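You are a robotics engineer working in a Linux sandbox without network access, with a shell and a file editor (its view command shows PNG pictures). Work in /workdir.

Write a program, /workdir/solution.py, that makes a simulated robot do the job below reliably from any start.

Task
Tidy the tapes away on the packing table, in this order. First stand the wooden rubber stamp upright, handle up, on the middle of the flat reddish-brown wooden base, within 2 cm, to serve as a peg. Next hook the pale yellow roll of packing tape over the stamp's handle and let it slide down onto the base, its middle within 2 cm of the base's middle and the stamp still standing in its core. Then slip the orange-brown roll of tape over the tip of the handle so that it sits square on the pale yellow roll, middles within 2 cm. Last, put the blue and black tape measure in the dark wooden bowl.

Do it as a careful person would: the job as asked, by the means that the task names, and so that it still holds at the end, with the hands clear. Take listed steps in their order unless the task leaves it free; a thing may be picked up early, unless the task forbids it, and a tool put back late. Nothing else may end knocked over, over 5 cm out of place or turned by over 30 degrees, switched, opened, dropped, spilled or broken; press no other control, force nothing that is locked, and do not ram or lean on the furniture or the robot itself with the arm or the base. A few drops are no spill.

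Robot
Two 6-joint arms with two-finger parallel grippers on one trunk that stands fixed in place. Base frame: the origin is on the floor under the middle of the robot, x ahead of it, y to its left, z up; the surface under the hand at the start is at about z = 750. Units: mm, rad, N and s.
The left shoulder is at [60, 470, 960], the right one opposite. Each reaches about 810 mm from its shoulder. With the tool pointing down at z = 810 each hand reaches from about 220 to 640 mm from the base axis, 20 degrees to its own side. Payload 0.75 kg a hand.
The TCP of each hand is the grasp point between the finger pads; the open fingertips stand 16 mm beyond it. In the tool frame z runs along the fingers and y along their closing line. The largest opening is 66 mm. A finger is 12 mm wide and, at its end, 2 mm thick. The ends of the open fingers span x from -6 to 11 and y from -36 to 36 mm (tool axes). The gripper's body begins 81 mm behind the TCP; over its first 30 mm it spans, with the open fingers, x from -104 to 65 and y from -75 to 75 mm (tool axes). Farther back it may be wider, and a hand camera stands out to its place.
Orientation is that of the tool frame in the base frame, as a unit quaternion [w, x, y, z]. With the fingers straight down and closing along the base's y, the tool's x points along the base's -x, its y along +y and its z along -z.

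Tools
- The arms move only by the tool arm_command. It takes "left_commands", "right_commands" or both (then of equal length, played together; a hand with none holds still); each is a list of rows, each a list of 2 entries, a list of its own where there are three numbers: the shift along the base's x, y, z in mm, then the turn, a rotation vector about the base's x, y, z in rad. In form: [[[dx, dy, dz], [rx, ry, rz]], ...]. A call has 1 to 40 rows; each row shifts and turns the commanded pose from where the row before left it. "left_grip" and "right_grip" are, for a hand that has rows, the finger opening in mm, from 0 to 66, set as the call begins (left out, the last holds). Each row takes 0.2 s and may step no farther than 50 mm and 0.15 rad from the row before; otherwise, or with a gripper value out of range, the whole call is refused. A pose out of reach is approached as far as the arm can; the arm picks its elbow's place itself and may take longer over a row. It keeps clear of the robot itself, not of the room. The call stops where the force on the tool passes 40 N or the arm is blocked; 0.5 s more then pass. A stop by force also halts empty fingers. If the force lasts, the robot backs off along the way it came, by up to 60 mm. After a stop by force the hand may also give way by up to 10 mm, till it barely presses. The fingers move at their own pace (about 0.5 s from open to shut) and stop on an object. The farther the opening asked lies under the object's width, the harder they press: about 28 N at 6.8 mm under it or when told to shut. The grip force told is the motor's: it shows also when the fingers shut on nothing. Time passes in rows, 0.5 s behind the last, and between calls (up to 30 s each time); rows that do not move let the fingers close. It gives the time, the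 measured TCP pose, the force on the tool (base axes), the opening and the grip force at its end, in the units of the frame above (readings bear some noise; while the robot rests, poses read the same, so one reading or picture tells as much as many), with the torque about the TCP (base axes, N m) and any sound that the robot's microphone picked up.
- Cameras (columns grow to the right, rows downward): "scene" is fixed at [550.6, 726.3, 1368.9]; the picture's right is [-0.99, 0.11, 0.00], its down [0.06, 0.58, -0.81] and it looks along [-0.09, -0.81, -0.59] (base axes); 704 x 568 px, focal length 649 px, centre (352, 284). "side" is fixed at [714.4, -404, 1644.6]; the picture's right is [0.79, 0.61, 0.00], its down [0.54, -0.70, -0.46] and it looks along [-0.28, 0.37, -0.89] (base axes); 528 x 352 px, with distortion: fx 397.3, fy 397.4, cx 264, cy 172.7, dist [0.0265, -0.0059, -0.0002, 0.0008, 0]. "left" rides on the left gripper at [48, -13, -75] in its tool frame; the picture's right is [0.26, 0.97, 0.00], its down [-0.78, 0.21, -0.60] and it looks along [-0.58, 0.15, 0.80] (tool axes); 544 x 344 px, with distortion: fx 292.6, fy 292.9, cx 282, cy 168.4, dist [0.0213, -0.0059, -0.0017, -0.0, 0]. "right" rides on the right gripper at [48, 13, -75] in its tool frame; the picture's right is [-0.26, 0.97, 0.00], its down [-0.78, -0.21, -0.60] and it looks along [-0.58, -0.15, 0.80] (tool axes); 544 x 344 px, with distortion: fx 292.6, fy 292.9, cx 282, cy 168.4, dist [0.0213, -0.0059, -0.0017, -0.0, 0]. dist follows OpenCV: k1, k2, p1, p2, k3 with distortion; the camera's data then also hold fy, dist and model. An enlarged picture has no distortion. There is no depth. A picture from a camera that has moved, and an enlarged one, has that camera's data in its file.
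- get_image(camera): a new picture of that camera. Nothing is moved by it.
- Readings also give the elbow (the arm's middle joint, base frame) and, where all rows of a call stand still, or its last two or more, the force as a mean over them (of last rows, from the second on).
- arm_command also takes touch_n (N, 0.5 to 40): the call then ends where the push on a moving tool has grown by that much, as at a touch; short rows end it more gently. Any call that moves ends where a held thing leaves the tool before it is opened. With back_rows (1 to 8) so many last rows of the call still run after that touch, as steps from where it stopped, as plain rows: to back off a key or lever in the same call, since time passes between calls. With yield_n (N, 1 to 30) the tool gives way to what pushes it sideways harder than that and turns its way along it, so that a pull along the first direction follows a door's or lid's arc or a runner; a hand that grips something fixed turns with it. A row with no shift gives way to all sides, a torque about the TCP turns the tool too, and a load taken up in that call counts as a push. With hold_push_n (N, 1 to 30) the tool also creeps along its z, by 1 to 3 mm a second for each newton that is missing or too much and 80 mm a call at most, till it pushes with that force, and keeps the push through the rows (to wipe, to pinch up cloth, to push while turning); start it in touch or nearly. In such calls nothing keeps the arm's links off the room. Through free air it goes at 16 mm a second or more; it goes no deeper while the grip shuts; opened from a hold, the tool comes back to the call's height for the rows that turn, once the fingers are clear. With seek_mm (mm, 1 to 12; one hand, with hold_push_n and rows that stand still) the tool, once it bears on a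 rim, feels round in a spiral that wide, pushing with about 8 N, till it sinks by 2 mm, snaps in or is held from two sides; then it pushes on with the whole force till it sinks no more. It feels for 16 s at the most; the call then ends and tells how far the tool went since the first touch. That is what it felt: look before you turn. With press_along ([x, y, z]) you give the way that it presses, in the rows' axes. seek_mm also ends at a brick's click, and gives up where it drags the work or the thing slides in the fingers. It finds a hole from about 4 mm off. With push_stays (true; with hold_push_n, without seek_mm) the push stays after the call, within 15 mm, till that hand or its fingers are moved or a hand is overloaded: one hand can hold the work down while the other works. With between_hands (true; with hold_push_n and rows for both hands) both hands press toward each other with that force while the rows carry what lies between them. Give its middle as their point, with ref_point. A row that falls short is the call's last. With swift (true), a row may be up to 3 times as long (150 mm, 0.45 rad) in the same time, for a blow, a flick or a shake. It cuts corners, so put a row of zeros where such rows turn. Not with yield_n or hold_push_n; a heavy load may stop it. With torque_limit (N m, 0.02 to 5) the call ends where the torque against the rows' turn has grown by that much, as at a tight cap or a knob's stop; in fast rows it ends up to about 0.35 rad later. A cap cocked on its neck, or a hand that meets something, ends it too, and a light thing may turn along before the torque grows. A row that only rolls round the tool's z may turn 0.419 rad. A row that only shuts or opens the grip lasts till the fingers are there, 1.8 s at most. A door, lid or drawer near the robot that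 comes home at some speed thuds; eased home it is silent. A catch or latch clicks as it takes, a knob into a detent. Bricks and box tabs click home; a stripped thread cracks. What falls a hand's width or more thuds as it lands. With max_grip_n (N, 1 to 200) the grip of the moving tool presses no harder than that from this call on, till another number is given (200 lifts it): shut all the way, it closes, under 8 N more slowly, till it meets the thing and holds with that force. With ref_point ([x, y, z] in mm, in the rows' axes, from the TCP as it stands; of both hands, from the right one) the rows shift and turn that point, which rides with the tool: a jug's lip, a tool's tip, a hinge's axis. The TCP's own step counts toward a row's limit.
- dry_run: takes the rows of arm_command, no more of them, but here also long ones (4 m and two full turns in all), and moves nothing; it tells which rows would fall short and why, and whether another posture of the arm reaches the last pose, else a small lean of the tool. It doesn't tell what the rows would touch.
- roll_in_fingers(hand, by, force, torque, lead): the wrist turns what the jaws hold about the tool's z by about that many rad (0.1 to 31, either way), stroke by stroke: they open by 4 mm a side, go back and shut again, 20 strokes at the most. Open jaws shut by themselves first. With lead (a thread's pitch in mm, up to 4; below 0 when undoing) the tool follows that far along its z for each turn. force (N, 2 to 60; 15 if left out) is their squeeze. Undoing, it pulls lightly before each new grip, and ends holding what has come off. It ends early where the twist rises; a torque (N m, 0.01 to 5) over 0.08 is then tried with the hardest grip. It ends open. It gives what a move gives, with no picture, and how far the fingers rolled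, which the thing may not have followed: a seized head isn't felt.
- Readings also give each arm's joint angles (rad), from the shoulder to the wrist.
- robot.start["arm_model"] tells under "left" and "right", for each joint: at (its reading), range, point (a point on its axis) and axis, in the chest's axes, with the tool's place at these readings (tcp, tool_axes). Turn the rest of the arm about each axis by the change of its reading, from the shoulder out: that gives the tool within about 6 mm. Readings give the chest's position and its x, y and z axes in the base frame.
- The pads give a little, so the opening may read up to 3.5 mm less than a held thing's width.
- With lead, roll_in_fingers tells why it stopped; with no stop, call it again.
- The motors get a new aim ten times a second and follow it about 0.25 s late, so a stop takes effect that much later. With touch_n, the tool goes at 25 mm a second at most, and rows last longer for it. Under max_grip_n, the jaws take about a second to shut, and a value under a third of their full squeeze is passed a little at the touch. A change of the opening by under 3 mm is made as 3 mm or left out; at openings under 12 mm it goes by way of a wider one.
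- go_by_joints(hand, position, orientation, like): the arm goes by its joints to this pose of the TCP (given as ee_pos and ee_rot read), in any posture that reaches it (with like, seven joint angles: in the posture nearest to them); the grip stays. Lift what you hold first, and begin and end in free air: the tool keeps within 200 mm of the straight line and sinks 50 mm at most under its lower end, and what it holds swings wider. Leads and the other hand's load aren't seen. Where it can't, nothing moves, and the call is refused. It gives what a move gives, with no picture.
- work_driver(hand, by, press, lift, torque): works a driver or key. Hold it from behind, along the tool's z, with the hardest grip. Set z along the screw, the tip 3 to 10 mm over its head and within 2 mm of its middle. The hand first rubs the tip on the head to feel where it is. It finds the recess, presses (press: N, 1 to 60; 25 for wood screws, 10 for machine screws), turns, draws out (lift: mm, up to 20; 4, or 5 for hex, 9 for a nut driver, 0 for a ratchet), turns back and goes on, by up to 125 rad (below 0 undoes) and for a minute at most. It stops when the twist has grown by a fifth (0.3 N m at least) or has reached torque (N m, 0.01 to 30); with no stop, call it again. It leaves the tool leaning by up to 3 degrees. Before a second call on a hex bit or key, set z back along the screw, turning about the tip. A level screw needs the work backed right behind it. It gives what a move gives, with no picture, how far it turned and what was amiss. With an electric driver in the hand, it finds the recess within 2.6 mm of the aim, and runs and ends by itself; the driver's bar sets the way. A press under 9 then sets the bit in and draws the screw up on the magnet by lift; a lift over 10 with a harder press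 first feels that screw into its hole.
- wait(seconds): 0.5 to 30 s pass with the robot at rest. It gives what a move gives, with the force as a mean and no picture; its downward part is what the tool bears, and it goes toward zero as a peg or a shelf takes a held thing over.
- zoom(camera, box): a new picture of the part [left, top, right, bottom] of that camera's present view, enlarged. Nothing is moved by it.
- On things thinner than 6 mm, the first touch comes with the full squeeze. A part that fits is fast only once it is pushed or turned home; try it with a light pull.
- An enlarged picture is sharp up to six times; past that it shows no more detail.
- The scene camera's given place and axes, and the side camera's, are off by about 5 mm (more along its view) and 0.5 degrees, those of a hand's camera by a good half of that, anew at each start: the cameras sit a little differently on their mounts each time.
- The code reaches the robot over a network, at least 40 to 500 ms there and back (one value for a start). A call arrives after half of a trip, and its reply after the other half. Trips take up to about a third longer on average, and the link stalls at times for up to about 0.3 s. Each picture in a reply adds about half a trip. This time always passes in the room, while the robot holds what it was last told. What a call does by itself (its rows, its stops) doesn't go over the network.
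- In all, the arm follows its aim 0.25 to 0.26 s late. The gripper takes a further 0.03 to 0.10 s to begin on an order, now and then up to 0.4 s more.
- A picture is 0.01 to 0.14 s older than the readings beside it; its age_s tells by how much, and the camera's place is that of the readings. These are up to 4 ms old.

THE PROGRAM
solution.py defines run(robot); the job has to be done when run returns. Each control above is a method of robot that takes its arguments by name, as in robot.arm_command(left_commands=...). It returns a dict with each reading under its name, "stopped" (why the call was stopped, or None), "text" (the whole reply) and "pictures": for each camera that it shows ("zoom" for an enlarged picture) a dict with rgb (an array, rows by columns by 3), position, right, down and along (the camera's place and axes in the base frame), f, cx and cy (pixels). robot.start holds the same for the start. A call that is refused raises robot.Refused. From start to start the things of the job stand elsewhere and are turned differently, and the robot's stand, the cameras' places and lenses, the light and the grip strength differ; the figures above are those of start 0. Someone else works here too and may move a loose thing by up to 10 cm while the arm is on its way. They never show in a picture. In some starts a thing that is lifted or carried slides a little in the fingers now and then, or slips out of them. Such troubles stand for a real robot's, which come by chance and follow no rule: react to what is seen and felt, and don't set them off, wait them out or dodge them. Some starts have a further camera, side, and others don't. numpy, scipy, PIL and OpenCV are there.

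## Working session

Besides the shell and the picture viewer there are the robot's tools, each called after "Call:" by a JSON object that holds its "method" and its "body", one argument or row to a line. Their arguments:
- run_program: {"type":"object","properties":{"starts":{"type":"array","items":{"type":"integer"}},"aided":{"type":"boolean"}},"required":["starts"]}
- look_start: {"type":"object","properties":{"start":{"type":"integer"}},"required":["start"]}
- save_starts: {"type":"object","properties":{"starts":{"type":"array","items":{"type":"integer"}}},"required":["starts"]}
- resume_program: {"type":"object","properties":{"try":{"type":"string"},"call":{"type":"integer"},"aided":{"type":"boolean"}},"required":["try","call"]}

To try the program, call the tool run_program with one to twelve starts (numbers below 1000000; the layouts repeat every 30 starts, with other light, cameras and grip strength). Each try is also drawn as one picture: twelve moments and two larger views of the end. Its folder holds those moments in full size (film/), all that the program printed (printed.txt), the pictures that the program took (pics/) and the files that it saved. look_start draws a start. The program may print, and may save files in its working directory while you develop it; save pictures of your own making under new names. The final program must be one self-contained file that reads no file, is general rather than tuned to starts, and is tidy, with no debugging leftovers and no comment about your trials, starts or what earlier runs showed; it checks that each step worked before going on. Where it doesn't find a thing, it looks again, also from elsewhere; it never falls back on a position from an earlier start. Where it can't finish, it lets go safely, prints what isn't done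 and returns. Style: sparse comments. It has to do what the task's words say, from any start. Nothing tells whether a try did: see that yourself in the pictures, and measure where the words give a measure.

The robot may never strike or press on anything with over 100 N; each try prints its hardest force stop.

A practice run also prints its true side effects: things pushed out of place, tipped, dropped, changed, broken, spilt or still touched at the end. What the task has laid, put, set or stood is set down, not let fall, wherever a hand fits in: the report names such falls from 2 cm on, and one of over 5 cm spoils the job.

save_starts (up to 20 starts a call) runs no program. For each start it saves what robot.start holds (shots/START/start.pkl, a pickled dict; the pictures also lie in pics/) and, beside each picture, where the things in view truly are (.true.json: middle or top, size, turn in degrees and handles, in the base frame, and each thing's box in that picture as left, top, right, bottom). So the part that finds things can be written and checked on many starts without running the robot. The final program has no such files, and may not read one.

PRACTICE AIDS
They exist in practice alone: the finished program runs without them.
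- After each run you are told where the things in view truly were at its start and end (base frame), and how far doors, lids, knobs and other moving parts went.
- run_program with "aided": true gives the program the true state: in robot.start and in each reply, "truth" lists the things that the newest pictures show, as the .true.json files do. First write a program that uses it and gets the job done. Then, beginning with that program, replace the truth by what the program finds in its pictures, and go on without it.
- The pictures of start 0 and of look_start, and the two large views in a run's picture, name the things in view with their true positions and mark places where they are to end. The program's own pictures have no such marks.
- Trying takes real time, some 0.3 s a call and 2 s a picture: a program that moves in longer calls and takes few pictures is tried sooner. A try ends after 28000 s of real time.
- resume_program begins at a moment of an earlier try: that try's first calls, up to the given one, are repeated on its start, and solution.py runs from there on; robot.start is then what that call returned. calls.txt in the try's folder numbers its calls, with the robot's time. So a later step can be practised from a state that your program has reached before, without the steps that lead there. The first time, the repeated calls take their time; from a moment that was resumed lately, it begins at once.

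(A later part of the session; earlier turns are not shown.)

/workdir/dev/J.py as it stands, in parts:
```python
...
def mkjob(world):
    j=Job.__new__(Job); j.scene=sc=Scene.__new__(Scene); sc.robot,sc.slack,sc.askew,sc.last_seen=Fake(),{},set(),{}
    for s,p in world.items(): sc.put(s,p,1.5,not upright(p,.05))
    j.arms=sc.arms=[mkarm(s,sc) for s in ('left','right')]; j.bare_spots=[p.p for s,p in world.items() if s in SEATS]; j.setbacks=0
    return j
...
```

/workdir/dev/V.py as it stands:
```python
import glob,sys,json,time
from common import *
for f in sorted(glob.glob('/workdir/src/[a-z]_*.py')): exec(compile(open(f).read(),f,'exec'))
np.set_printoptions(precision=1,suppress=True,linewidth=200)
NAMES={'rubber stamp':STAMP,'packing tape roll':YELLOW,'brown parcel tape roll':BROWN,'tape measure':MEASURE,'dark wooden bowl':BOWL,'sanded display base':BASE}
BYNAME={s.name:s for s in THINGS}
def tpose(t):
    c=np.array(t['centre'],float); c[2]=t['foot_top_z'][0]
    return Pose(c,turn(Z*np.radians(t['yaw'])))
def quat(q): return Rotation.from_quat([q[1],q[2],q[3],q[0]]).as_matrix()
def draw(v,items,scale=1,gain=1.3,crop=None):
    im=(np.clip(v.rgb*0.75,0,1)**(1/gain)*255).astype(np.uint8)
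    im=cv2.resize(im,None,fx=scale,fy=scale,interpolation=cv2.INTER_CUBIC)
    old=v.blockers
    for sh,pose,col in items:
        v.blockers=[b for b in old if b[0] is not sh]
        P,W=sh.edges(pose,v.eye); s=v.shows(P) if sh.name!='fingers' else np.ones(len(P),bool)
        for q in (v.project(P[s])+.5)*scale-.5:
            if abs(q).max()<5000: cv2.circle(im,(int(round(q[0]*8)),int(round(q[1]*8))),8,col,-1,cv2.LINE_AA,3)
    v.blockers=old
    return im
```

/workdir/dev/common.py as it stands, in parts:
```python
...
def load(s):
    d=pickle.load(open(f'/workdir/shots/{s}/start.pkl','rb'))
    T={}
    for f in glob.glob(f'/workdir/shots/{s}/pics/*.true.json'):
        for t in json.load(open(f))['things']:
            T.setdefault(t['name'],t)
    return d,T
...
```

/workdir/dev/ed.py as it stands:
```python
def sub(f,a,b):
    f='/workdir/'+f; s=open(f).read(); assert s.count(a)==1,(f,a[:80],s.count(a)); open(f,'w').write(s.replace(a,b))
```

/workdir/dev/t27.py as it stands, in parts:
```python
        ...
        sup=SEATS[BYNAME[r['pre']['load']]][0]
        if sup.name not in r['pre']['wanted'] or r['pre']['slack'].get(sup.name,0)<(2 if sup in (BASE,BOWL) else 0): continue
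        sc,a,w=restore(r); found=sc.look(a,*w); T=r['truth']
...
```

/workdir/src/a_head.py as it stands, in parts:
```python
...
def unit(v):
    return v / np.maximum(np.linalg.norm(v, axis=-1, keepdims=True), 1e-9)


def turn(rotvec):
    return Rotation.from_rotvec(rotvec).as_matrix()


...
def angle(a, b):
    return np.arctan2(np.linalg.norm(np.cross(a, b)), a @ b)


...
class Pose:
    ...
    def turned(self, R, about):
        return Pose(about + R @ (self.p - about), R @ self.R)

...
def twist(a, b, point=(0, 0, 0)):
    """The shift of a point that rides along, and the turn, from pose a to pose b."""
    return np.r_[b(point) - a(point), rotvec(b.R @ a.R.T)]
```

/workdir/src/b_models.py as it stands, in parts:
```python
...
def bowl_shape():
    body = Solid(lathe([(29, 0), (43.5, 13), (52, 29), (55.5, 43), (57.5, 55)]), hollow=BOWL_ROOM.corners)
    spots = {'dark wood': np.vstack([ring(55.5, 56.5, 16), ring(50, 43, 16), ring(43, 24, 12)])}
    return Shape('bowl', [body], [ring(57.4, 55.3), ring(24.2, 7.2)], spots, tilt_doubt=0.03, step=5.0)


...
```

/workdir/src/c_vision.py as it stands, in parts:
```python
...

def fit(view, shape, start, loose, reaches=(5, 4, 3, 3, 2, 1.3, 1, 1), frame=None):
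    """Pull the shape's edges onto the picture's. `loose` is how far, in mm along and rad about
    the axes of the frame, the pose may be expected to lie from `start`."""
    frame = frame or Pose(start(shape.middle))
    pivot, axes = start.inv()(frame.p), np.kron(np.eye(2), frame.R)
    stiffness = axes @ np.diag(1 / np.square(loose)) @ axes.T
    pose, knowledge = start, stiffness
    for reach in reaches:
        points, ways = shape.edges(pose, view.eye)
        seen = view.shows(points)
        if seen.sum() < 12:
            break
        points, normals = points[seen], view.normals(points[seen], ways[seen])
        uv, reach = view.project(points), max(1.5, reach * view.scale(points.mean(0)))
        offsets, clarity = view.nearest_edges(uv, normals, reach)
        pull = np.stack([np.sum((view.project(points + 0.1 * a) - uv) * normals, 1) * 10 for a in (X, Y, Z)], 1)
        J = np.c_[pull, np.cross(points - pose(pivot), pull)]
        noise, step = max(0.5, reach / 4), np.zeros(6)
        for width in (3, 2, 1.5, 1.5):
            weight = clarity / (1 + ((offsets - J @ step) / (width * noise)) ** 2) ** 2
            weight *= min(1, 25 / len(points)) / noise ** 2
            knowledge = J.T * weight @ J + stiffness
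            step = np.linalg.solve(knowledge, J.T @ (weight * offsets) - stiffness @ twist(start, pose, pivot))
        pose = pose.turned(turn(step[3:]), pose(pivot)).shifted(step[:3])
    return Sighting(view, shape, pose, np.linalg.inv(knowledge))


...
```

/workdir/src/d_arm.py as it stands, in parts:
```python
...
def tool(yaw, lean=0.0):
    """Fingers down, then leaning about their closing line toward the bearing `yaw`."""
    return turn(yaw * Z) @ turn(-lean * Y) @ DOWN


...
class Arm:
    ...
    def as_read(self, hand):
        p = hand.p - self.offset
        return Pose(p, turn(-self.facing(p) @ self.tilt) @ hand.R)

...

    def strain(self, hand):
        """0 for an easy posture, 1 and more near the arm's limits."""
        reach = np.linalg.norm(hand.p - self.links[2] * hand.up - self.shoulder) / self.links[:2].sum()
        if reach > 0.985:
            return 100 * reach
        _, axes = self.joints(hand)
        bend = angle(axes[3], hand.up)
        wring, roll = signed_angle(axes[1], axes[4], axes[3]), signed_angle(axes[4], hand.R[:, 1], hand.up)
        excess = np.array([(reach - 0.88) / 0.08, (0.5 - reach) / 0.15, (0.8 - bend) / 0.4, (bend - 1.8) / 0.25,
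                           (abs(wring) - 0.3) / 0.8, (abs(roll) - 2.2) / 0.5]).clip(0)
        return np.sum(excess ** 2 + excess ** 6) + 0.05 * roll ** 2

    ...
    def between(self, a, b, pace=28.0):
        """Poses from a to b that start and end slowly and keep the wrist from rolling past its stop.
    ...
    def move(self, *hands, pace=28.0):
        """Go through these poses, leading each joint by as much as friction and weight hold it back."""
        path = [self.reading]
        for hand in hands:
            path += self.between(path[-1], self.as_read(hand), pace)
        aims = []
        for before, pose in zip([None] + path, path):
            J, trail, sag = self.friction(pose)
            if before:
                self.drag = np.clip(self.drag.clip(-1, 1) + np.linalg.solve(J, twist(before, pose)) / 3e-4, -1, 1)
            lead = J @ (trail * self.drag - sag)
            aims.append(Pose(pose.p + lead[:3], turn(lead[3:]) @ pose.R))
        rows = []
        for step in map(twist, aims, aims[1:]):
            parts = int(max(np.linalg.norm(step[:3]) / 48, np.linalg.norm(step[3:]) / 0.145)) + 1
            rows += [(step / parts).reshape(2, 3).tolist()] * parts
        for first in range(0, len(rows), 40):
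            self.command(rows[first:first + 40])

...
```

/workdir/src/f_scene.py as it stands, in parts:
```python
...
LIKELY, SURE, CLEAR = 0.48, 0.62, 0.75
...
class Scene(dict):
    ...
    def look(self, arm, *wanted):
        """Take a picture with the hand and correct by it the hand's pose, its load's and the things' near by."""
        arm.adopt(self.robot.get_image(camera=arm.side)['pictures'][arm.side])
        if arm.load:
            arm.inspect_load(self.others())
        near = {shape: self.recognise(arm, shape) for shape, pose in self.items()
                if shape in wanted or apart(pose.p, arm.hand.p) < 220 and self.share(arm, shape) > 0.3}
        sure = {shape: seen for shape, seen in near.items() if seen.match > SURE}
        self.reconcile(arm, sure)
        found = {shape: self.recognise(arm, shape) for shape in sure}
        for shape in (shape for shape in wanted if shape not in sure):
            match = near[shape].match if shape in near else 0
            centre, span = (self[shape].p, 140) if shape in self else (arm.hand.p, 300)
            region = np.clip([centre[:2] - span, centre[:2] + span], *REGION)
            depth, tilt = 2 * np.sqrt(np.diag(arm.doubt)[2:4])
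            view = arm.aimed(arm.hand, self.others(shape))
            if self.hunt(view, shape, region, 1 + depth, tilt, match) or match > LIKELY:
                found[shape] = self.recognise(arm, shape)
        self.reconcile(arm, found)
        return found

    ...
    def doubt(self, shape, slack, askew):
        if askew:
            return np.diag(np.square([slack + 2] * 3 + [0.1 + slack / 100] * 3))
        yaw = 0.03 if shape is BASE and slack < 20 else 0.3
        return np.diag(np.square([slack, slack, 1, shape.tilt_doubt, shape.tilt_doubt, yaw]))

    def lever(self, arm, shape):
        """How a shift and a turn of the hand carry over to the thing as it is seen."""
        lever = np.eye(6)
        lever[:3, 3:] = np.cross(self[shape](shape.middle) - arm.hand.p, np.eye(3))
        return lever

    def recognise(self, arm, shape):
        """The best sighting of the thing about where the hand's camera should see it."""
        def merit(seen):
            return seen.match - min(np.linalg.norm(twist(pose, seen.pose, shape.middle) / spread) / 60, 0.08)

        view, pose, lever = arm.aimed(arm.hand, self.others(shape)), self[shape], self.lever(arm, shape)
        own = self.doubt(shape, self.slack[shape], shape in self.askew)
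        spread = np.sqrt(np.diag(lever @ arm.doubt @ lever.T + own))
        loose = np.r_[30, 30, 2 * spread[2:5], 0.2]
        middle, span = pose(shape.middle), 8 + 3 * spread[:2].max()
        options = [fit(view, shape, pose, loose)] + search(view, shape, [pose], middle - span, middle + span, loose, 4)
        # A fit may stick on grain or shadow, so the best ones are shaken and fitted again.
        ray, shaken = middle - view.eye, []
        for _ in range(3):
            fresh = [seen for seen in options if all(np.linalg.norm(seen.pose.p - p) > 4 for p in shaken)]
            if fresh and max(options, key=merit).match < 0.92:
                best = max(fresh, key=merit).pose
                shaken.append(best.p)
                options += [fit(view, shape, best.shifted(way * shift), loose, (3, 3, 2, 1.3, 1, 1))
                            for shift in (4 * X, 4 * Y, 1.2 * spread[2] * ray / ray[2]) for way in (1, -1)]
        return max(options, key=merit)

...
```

View /workdir/dev/a.png

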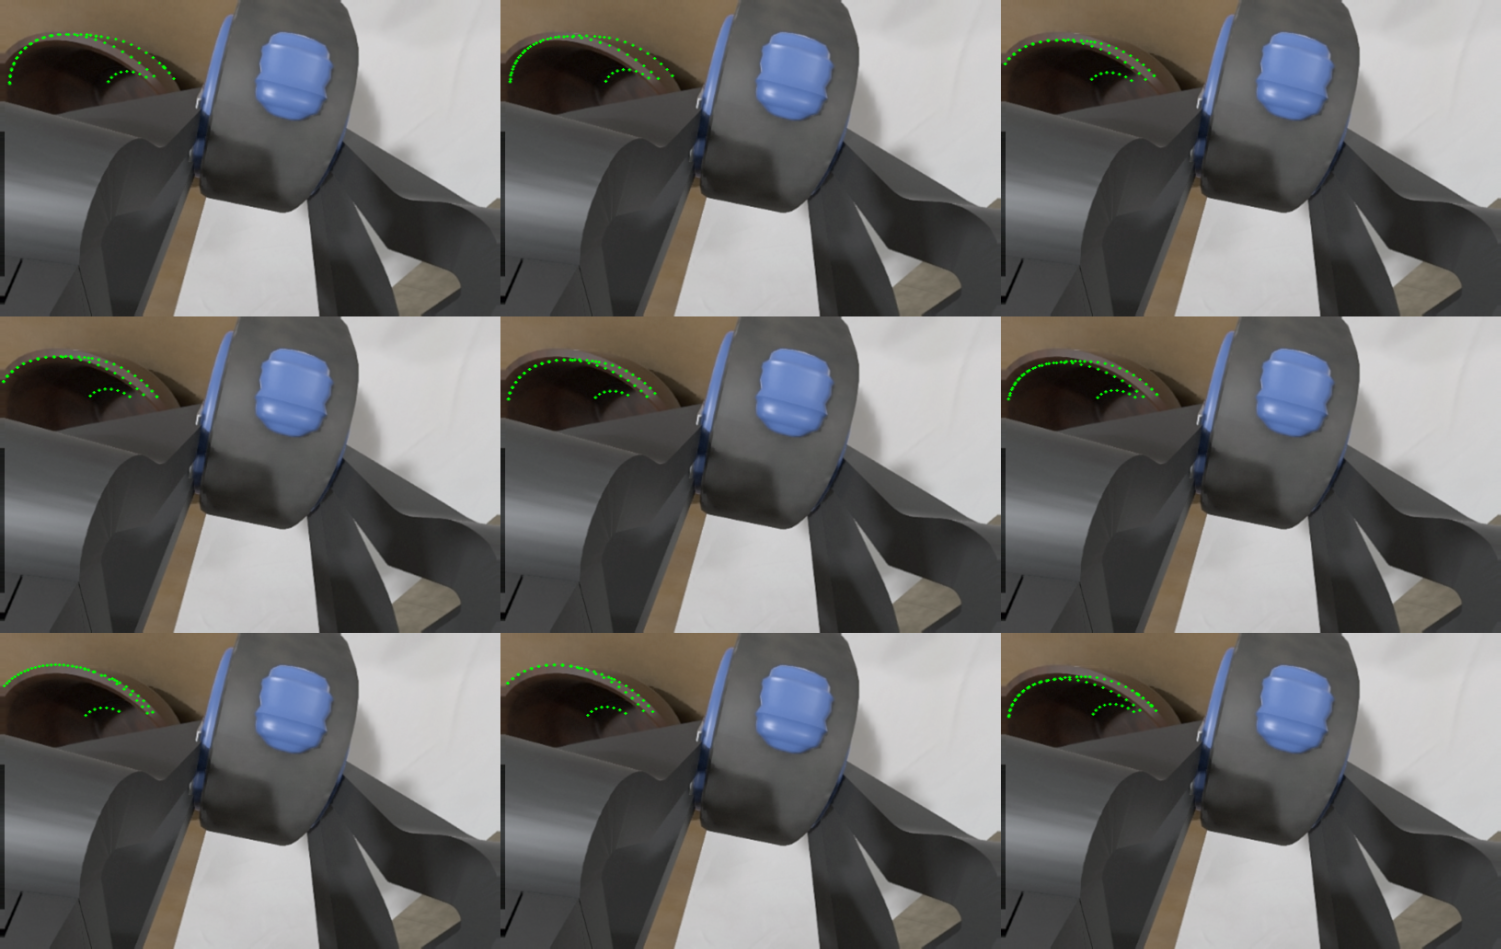

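```bash
cd /workdir/dev; export OMP_NUM_THREADS=1; python - <<'E'
from ed import sub
sub('src/c_vision.py','''def fit(view, shape, start, loose, reaches=(5, 4, 3, 3, 2, 1.3, 1, 1), frame=None):
    """Pull the shape's edges onto the picture's. `loose` is how far, in mm along and rad about
    the axes of the frame, the pose may be expected to lie from `start`."""
''','''def fit(view, shape, start, loose, reaches=(5, 4, 3, 3, 2, 1.3, 1, 1), frame=None, expected=None):
    """Pull the shape's edges onto the picture's. `loose` is how far, in mm along and rad about
    the axes of the frame, the pose may lie from the expected one, which by default is the start."""
''')
sub('src/c_vision.py','''    pose, knowledge = start, stiffness
''','''    pose, expected, knowledge = start, expected or start, stiffness
''')
sub('src/c_vision.py','''twist(start, pose, pivot))''','''twist(expected, pose, pivot))''')
sub('src/f_scene.py','''            return seen.match - min(np.linalg.norm(twist(pose, seen.pose, shape.middle) / spread) / 60, 0.08)
''','''            differs = twist(pose, seen.pose, shape.middle)
            surprise = differs @ np.linalg.solve(doubt + seen.doubt, differs)
            return seen.in_view * (seen.match - 0.45) - 0.05 * np.log1p(surprise / 4)
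''')
sub('src/f_scene.py','''        own = self.doubt(shape, self.slack[shape], shape in self.askew)
        spread = np.sqrt(np.diag(lever @ arm.doubt @ lever.T + own))
''','''        doubt = lever @ arm.doubt @ lever.T + self.doubt(shape, self.slack[shape], shape in self.askew)
        spread = np.sqrt(np.diag(doubt))
''')
sub('src/f_scene.py','''loose, (3, 3, 2, 1.3, 1, 1))''','''loose, (3, 3, 2, 1.3, 1, 1), expected=pose)''')
sub('src/f_scene.py','''        for shape in (shape for shape in wanted if shape not in sure):
            match = near[shape].match if shape in near else 0
''','''        for shape in wanted:
            match = near[shape].match if shape in near else 0
            if match > (CLEAR if shape in self.askew else SURE):
                continue
''')
E
sed -n '/def look/,/return found/p' ../src/f_scene.py
sed -i "s/ or r\['pre'\]\['slack'\].get(sup.name,0)<(2 if sup in (BASE,BOWL) else 0): continue/ or apart(Pose(*r['hand']).p,np.array(r['world'].get(sup.name,[0*Z])[0]))<0: continue/" t27.py
python t27.py tape_measure
sed -i 's/\[ring(57.4, 55.3), ring(24.2, 7.2)\]/[ring(57.4, 55.3), ring(53.3, 56), ring(24.2, 7.2)]/' ../src/b_models.py; python t27.py tape_measure
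```

```text
    def look(self, arm, *wanted):
        """Take a picture with the hand and correct by it the hand's pose, its load's and the things' near by."""
        arm.adopt(self.robot.get_image(camera=arm.side)['pictures'][arm.side])
        if arm.load:
            arm.inspect_load(self.others())
        near = {shape: self.recognise(arm, shape) for shape, pose in self.items()
                if shape in wanted or apart(pose.p, arm.hand.p) < 220 and self.share(arm, shape) > 0.3}
        sure = {shape: seen for shape, seen in near.items() if seen.match > SURE}
        self.reconcile(arm, sure)
        found = {shape: self.recognise(arm, shape) for shape in sure}
        for shape in wanted:
            match = near[shape].match if shape in near else 0
            if match > (CLEAR if shape in self.askew else SURE):
                continue
            centre, span = (self[shape].p, 140) if shape in self else (arm.hand.p, 300)
            region = np.clip([centre[:2] - span, centre[:2] + span], *REGION)
            depth, tilt = 2 * np.sqrt(np.diag(arm.doubt)[2:4])
            view = arm.aimed(arm.hand, self.others(shape))
            if self.hunt(view, shape, region, 1 + depth, tilt, match) or match > LIKELY:
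                found[shape] = self.recognise(arm, shape)
        self.reconcile(arm, found)
        return found
015_start17 25 [-0.9  1.3  5.9] 0.80 0.53
015_start5 25 [-2.1  1.   6. ] 0.78 0.56
015_start5 26 [-1.4  2.2  6.2] 0.82 0.32
015_start6 25 [-2.3 -3.3  5.2] 0.76 0.38
015_start7 25 [-2.5  1.2  8.4] 0.79 0.46
016_start19 30 [-8.3  1.2  2.7] 0.90 0.19
016_start20 25 [-1.7 -4.2 14.1] 0.70 0.51
016_start20 26 [-1.  -2.3  7.8] 0.75 0.18
016_start25 39 [-1.6  2.9  8.5] 0.74 0.48
016_start9 25 [-1.   6.4 -1.2] 0.73 0.62
018_start9 44 [2.7 7.1 2.3] 0.68 0.63
020_start123 32 [-1.3  4.8 -4. ] 0.77 0.17
020_start158 29 [ -2.1 -10.   -6.8] 0.75 0.33
020_start158 31 [-7.5 -1.4 21.6] 0.82 0.19
bowl 46 [-0.9  0.6  3.1] [2.2 2.8 4.5] match 0.801 in view [0.15, 0.18, 0.29]
42.29948425292969
015_start17 25 [-0.8  1.1  6.2] 0.71 0.53
015_start4 29 [-0.1  0.   7.1] 0.71 0.28
015_start5 25 [-1.7  1.   6.3] 0.70 0.57
015_start5 26 [-1.4  2.8  6. ] 0.70 0.34
015_start6 26 not found
016_start19 29 [ 5.5 -1.8  6.2] 0.51 0.22
016_start19 30 [-10.7   3.1  -0. ] 0.63 0.19
016_start20 25 [-4.  -2.3 14.3] 0.68 0.54
016_start20 26 [-0.8 -2.1  8.1] 0.59 0.17
016_start25 39 [-0.1  3.7  8.5] 0.60 0.49
016_start25 40 [-0.5  3.7  9.7] 0.73 0.24
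016_start29 29 [ 0.2  6.1 -2.9] 0.63 0.35
016_start9 25 [-0.   6.5 -1.2] 0.67 0.60
018_start9 44 [2.4 7.  2.2] 0.62 0.58
020_start123 32 [-0.7  6.4  1.4] 0.74 0.19
020_start146 38 [-2.2 -2.5 13.8] 0.58 0.41
020_start146 39 [-0.5  0.   6.9] 0.71 0.29
020_start158 29 [-1.8 -9.8 -6.7] 0.70 0.36
020_start158 31 [-6.4 -2.1 21.4] 0.58 0.21
bowl 45 [-0.6  0.8  3.8] [2.4 2.9 4.8] match 0.672 in view [0.15, 0.19, 0.3]
51.561405181884766
```

```bash
cd /workdir/dev; export OMP_NUM_THREADS=1; sed -i 's/\[ring(57.4, 55.3), ring(53.3, 56), ring(24.2, 7.2)\]/[ring(57.4, 55.3), ring(24.2, 7.2)]/' ../src/b_models.py; python - <<'E'
import json,glob
T=json.load(open(glob.glob('/workdir/shots/3/pics/*side.true.json')[0])); T=T if isinstance(T,list) else T.get('things',T)
print([t for t in T if 'bowl' in t['name']])
E
python replay.py 016:20:25 015:7:25 016:25:39 015:5:25 -d -v | cut -c1-150
```

```text
[{'name': 'wood bowl', 'top': [447.0, 403.0, 757.0], 'size': [47.0, 47.0], 'yaw': 175.0}, {'name': 'dark wooden bowl', 'centre': [447.0, 403.0, 778.0], 'size': [116.0, 113.0, 57.0], 'yaw': 175.0, 'tilt': 0, 'foot_top_z': [750.0, 807.0], 'box': [384, 169, 425, 203]}]
016_start20 #25 bowl 0.72/0.92/0.51 REL [-1.7 -4.2 14.1]
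015_start7 #25 bowl 0.80/0.94/0.46 REL [-2.5  1.2  8.4]
016_start25 #39 bowl 0.76/0.87/0.48 REL [-1.6  2.9  8.5]
015_start5 #25 bowl 0.80/0.91/0.56 REL [-2.1  1.   6. ]
('tape ', 'far') 4 mean [-2.   0.3  9.2  6.3] sd [0.3 2.7 3.  8. ]
```

View /workdir/dev/a.png

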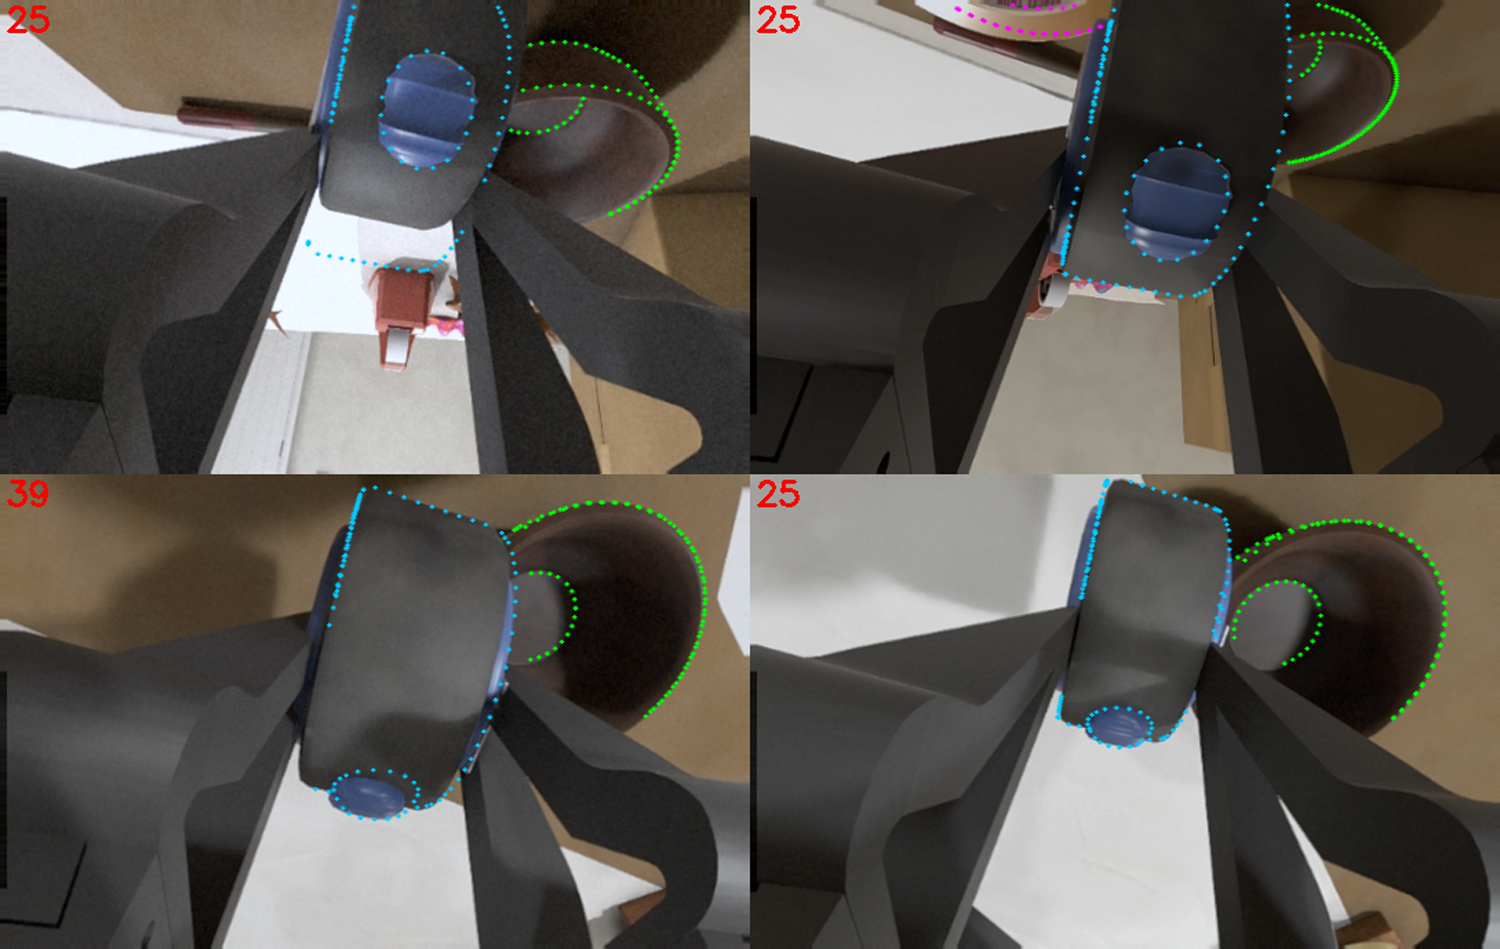

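```bash
cd /workdir/dev; export OMP_NUM_THREADS=1; python - <<'E'
from ed import sub
sub('src/d_arm.py','''    def strain(self, hand):
        """0 for an easy posture, 1 and more near the arm's limits."""
        reach = np.linalg.norm(hand.p - self.links[2] * hand.up - self.shoulder) / self.links[:2].sum()
        if reach > 0.985:
''','''    def reach(self, hand):
        return np.linalg.norm(hand.p - self.links[2] * hand.up - self.shoulder) / self.links[:2].sum()

    def eased(self, hand):
        """The pose, leaning outward if need be: with the elbow straight, friction reads as a great force."""
        for _ in range(4):
            lean = np.clip(3 * (self.reach(hand) - 0.95), 0, 0.1)
            hand = hand.turned(turn(lean * unit(np.cross(hand.up, hand.p - self.shoulder))), hand.p)
        return hand

    def strain(self, hand):
        """0 for an easy posture, 1 and more near the arm's limits."""
        reach = self.reach(hand)
        if reach > 0.985:
''')
sub('src/d_arm.py','''            path += self.between(path[-1], self.as_read(hand), pace)
''','''            path += map(self.eased, self.between(path[-1], self.as_read(hand), pace))
''')
sub('src/d_arm.py','''(reach - 0.88) / 0.08''','''(reach - 0.88) / 0.07''')
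E
cat > t21.py <<'E'
from J import *
j=mkjob({}); a=j.arms[1]
for lean in 0,.3,.6,.8:
  for z in 800,900,990:
    for d in 560,600,660,700,730:
        h=Pose(a.shoulder*[1,1,0]+[d*.6,d*.8,z],tool(.927,lean))
        if .94<a.reach(h)<1.02: e=a.eased(h); print(lean,z,d,'%.3f -> %.3f lean %.2f'%(a.reach(h),a.reach(e),angle(e.up,-Z)))
E
python t21.py; grep -n "IMPOSSIBLE\|setbacks" ../src/*.py
```

```text
0 800 600 0.992 -> 0.950 lean 0.13
0 900 560 0.953 -> 0.950 lean 0.01
0 900 600 1.017 -> 0.950 lean 0.20
0 990 560 0.999 -> 0.950 lean 0.16
0.3 800 660 0.993 -> 0.950 lean 0.44
0.3 900 660 1.015 -> 0.950 lean 0.50
0.3 990 600 0.964 -> 0.950 lean 0.34
0.6 800 700 0.969 -> 0.950 lean 0.67
0.6 800 730 1.018 -> 0.953 lean 0.88
0.6 900 700 0.984 -> 0.950 lean 0.72
0.6 990 660 0.958 -> 0.950 lean 0.63
0.8 800 730 0.968 -> 0.950 lean 0.89
0.8 900 730 0.977 -> 0.950 lean 0.91
0.8 990 700 0.960 -> 0.950 lean 0.83
0.8 990 730 1.007 -> 0.951 lean 1.02
../src/e_plan.py:6:IMPOSSIBLE = 18.0
../src/e_plan.py:69:def best_seat(arm, hold, width, seats, things, limit=1.5 * IMPOSSIBLE):
../src/e_plan.py:87:                options.append((cost + awkwardness(arm, hand, grasp.opening, things, IMPOSSIBLE), arm, grasp))
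../src/e_plan.py:88:    best = IMPOSSIBLE, None, None
../src/g_job.py:22:        self.arm, self.setbacks, self.checked = self.arms[0], 0, False
../src/g_job.py:194:        arm.load, arm.hold, self.setbacks = shape, hold.shifted(drawn), 0
../src/g_job.py:300:        to_seat &= arm.load is shape and self.setbacks < 4 and (shape not in ROLLS or angle(arm.hold.up, -Z) < 0.85)
../src/g_job.py:357:                troubled, self.setbacks = True, self.setbacks + 1
```

```bash
cd /workdir; ls; wc -l src/*.py; cat dev/build.sh; cat src/a_head.py src/b_models.py
```

```text
__pycache__
all.txt
dev
pics
runs
shots
solution.py
src
src_v1
start0
   85 src/a_head.py
  192 src/b_models.py
  265 src/c_vision.py
  224 src/d_arm.py
  127 src/e_plan.py
  177 src/f_scene.py
  369 src/g_job.py
 1439 total
#!/bin/bash
# usage: build.sh [extra dev files...]
cd /workdir
python - "$@" <<'PY'
import glob,sys
parts=[open(f).read().strip('\n') for f in sorted(glob.glob('src/[a-z]_*.py'))]+[open(f).read().strip('\n') for f in sys.argv[1:]]
open('solution.py','w').write('\n\n\n'.join(parts)+'\n')
PY
python -m py_compile solution.py && wc -l solution.py
"""Stand the stamp on the base, stack both tape rolls over it, put the tape measure in the bowl.

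Things are found by fitting their outlines to the pictures. The fixed cameras give rough places;
the hand cameras measure target and load relative to the fingers, and so the hand's true tilt too.
"""
from collections import namedtuple
from contextlib import suppress
from functools import partial

import cv2
import numpy as np
from scipy.spatial import ConvexHull
from scipy.spatial.distance import cdist
from scipy.spatial.transform import Rotation

TABLE = 750.0
X, Y, Z = np.eye(3)


# ---------------------------------------------------------------- geometry

def unit(v):
    return v / np.maximum(np.linalg.norm(v, axis=-1, keepdims=True), 1e-9)


def turn(rotvec):
    return Rotation.from_rotvec(rotvec).as_matrix()


def rotvec(R):
    return Rotation.from_matrix(R).as_rotvec()


def angle(a, b):
    return np.arctan2(np.linalg.norm(np.cross(a, b)), a @ b)


def swing(a, b):
    """The shortest turn that takes direction a to direction b."""
    return turn(unit(np.cross(a, b)) * angle(a, b))


def flat(v):
    return v * (X + Y)


def apart(a, b):
    return np.linalg.norm(flat(a - b), axis=-1)


def bearing(v):
    return np.arctan2(v[1], v[0])


def cheapest(options):
    return min(options, key=lambda option: option[0])


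class Pose:
    def __init__(self, p=(0, 0, 0), R=np.eye(3)):
        self.p, self.R = np.array(p, float), np.array(R, float)

    def __call__(self, points):
        return np.asarray(points) @ self.R.T + self.p

    def __matmul__(self, other):
        return Pose(self(other.p), self.R @ other.R)

    def inv(self):
        return Pose(-self.p @ self.R, self.R.T)

    def shifted(self, by):
        return Pose(self.p + by, self.R)

    def turned(self, R, about):
        return Pose(about + R @ (self.p - about), R @ self.R)

    @property
    def up(self):
        return self.R[:, 2]


def twist(a, b, point=(0, 0, 0)):
    """The shift of a point that rides along, and the turn, from pose a to pose b."""
    return np.r_[b(point) - a(point), rotvec(b.R @ a.R.T)]

# ---------------------------------------------------------------- shapes of the things

def ring(r, z, n=48):
    a = np.arange(n) * 2 * np.pi / n
    return np.c_[r * np.cos(a), r * np.sin(a), np.full(n, z)]


def lathe(profile, n=48):
    return np.vstack([ring(r, z, n) for r, z in profile])


def rectangle(x, y, z):
    return np.array([[x, y, z], [-x, y, z], [-x, -y, z], [x, -y, z]], float)


def disc(r, y, z, n=32):
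    return ring(r, y, n)[:, [0, 2, 1]] + z * Z


def along_loop(corners, step):
    """Evenly spaced points of a closed polygon, and its direction at each."""
    sides = np.roll(corners, -1, 0) - corners
    lengths = np.linalg.norm(sides, axis=1)
    ends = np.cumsum(lengths)
    s = np.arange(step / 2, ends[-1], step)
    i = np.searchsorted(ends, s)
    ways = unit(sides[i])
    return corners[i] + ways * (s - ends[i] + lengths[i])[:, None], ways


class Solid:
    """The convex hull of some corners, rounded off by a radius, less a convex hollow."""

    def __init__(self, corners, rounding=0.0, hollow=None):
        self.corners, self.rounding = np.array(corners, float), rounding
        self.planes = np.unique(ConvexHull(self.corners).equations.round(3), axis=0)
        self.hollow = None if hollow is None else Solid(hollow)

    def distance(self, points):
        outside = (points @ self.planes[:, :3].T + self.planes[:, 3]).max(-1) - self.rounding
        return np.maximum(outside, -self.hollow.distance(points)) if self.hollow else outside

    def crossing(self, points, eye, grown):
        """Where the sight lines from the points enter and leave the hull, in mm."""
        rate = unit(eye - points) @ self.planes[:, :3].T
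        rate[np.abs(rate) < 1e-6] = 1e-6
        at = (grown - points @ self.planes[:, :3].T - self.planes[:, 3]) / rate
        return np.where(rate < 0, at, 0).max(1).clip(0), np.where(rate > 0, at, 1e6).min(1)

    def hides(self, points, eye, margin):
        near, far = self.crossing(points, eye, 0.6 * self.rounding + margin)
        hidden = np.minimum(far, np.linalg.norm(eye - points, axis=1)) > near
        if self.hollow:
            enter, leave = self.hollow.crossing(points, eye, -margin)
            hidden &= (enter > near) | (leave < far)
        return hidden

    def silhouette(self, eye, step):
        middle = self.corners.mean(0)
        rays = (self.corners - eye) @ swing(Z, unit(middle - eye))
        image = rays[:, :2] / rays[:, 2:].clip(1)
        hull = cv2.convexHull(np.float32(1000 * image), returnPoints=False)[:, 0]
        points, ways = along_loop(self.corners[hull], step)
        out = unit(np.cross(ways, points - eye))
        out *= np.sign(np.sum(out * (points - middle), 1))[:, None]
        return points + self.rounding * out, ways


class Shape:
    """Solids, lines that show on them, and spots of known colour. The origin is mid-foot."""

    def __init__(self, name, solids, lines=(), spots=(), yaw_period=0, tilt_doubt=0.05, step=4.0):
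        self.name, self.solids, self.step = name, solids, step
        self.spots = {colour: (points, self.outward(points)) for colour, points in dict(spots).items()}
        self.yaw_period, self.tilt_doubt = yaw_period, tilt_doubt
        self.lines = [along_loop(line, step) for line in lines]
        self.corners = np.vstack([s.corners + s.rounding * unit(s.corners - s.corners.mean(0)) for s in solids])
        self.middle = self.extent(Pose())[1] / 2 * Z

    def extent(self, pose):
        """The heights of its lowest and its highest point."""
        heights = np.concatenate([pose(s.corners)[:, 2] + way * s.rounding for s in self.solids for way in (-1, 1)])
        return heights.min(), heights.max()

    def distance(self, pose, points):
        return np.min([s.distance(pose.inv()(points)) for s in self.solids], axis=0)

    def outward(self, points):
        return unit(np.stack([self.distance(Pose(-a), points) - self.distance(Pose(a), points) for a in (X, Y, Z)], 1))

    def hides(self, pose, points, eye, margin):
        back = pose.inv()
        points, eye = back(points), back(eye)
        return np.any([s.hides(points, eye, margin) for s in self.solids], axis=0)

    def edges(self, pose, eye):
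        local_eye = pose.inv()(eye)
        parts = [s.silhouette(local_eye, self.step) for s in self.solids] + self.lines
        points = pose(np.vstack([p for p, _ in parts]))
        ways = np.vstack([w for _, w in parts]) @ pose.R.T
        seen = ~self.hides(pose, points, eye, -0.3)
        return points[seen], ways[seen]


def roll_shape(name, colour):
    body = Solid(lathe([(49.4, 0), (49.4, 47.7)]), hollow=lathe([(38.3, -50), (38.3, 100)]))
    lines = [ring(49.3, 47.7), ring(40, 47.7), ring(38.3, 47.7), ring(38.3, 0)]
    spots = {colour: np.vstack([ring(44.5, 48, 24), ring(49.4, 32, 14), ring(49.4, 16, 14), ring(44.5, -0.3, 24)]),
             'print': ring(38, 34, 16)}
    return Shape(name, [body], lines, spots, tilt_doubt=0.008)


def stamp_shape():
    head = [(7.2, 36), (12.3, 50), (15.4, 58.5), (15.8, 63), (14.8, 68), (11.5, 72.5), (6.2, 76), (0.5, 78)]
    solids = [Solid(np.vstack([rectangle(28.4, 12.4, 5.9), rectangle(28.4, 12.4, 14.7)]), rounding=2.5),
              Solid(lathe([(8.9, 18), (7.2, 36)], 16)), Solid(lathe(head, 32))]
    spots = {'beech': np.vstack([ring(14.5, 69, 8), ring(8, 75, 6), ring(13, 52, 6),
                                 rectangle(25, 8, 17.5), rectangle(17, 8, 17.5), rectangle(15, 15.2, 10)])}
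    return Shape('stamp', solids, [], spots, np.pi, tilt_doubt=0.012, step=3.0)


def base_shape():
    body = Solid(np.vstack([rectangle(41, 58.5, 1.5), rectangle(41, 58.5, 18.2)]), rounding=1.5)
    grid = np.array([[x, y, 20] for x in np.linspace(-35, 35, 5) for y in np.linspace(-52, 52, 6)])
    return Shape('base', [body], [rectangle(42.1, 59.6, 19.3)], {'teak': grid}, np.pi, step=5.0)


def measure_shape():
    arch = [(32.5 * np.cos(a) - 0.2, 32.5 + 31.3 * np.sin(a)) for a in np.radians(np.arange(0, 181, 15))]
    outline = arch + [(-33.5, 2.2), (34, 2.2)]
    body = Solid([[x, y, z] for x, z in outline for y in (-13.5, 13.5)], rounding=2.0)
    faces = [disc(26.3, y, 34.3) - 2.2 * X for y in (-15.8, 15.8)]
    slant = Pose([-0.7, 0, 33], turn(0.68 * Y))
    button = Solid(slant(lathe([(10.3, 35.5), (8, 38.2)], 16) * [1, 0.8, 1]))
    blue = [np.delete(disc(22, y, 34.3, 12), [3, 9], 0) - 2.2 * X for y in (-17, 17)] + [slant(ring(5.5, 38.5, 6))]
    black = [disc(34, y, 32.3, 16)[[0, 1, 3, 4, 5, 6, 7, 8]] for y in (-9, 9)]
    spots = {'blue': np.vstack(blue), 'black': np.vstack(black)}
    return Shape('tape measure', [body, button], faces, spots, 2 * np.pi, step=3.0)


def bowl_shape():
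    body = Solid(lathe([(29, 0), (43.5, 13), (52, 29), (55.5, 43), (57.5, 55)]), hollow=BOWL_ROOM.corners)
    spots = {'dark wood': np.vstack([ring(55.5, 56.5, 16), ring(50, 43, 16), ring(43, 24, 12)])}
    return Shape('bowl', [body], [ring(57.4, 55.3), ring(24.2, 7.2)], spots, tilt_doubt=0.03, step=5.0)


def finger_corners(sections, opening):
    return [np.array([[x, side * (y + opening / 2), z] for z, xs, ys in sections for x in xs for y in ys])
            for side in (-1, 1)]


def finger_shape(sections, opening):
    return Shape('fingers', [Solid(corners) for corners in finger_corners(sections, opening)], step=1.5)


# Sections of a finger in the tool frame: z, its span in x, and its span outward from the pad.
FINGER = [(15.8, (-1.2, 8.6), (0, 2)), (-25, (-16, 16.7), (4.1, 20.2)),
          (-48, (-26, 26), (5, 29)), (-78, (-26, 26), (5, 29))]
BOWL_ROOM = Solid(lathe([(26, 6), (39, 15), (47, 29), (51, 43), (53.5, 57), (54, 110)]))
STAMP, BASE, MEASURE, BOWL = stamp_shape(), base_shape(), measure_shape(), bowl_shape()
YELLOW, BROWN = roll_shape('yellow roll', 'yellow'), roll_shape('brown roll', 'orange')
THINGS = [BASE, BOWL, STAMP, YELLOW, BROWN, MEASURE]
ROLLS = YELLOW, BROWN
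# How a thing may come to rest after a fall, as turns from upright.
TUMBLES = {STAMP: [0.55 * X, 1.56 * X, 1.89 * Y],
           MEASURE: [0.4 * X, -0.4 * X, 1.57 * X, -1.57 * X, 1.57 * Y, -1.57 * Y],
           YELLOW: [0.25 * X, 0.55 * X, 1.57 * X], BROWN: [0.25 * X, 0.55 * X, 1.57 * X]}
YAWS = np.radians(np.arange(0, 360, 15))


def resting(shape, R, point):
    """The pose, so turned, in which the thing's middle is over the point and its lowest part as high."""
    pose = Pose(R=R)
    return pose.shifted(point - flat(pose(shape.middle)) - shape.extent(pose)[0] * Z)


def in_bowl(shape, R, aside):
    """The lowest pose, so turned, this far from the middle of a bowl that stands at the origin."""
    corners = shape.corners @ R.T
    (x, y), _ = cv2.minEnclosingCircle(np.float32(corners[:, :2]))
    shifts = (aside + [-x, -y, z - corners[:, 2].min()] for z in range(60))
    return Pose(min(shifts, key=lambda shift: max(BOWL_ROOM.distance(corners + shift).max(), 0)), R)


def standing(shape, height):
    return [Pose(height * Z, turn(yaw * Z)) for yaw in YAWS if yaw < shape.yaw_period or yaw == 0]


def tumbled(shape, height):
    return [resting(shape, turn(yaw * Z) @ turn(tumble), height * Z)
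            for tumble in TUMBLES.get(shape, []) for yaw in YAWS]
```

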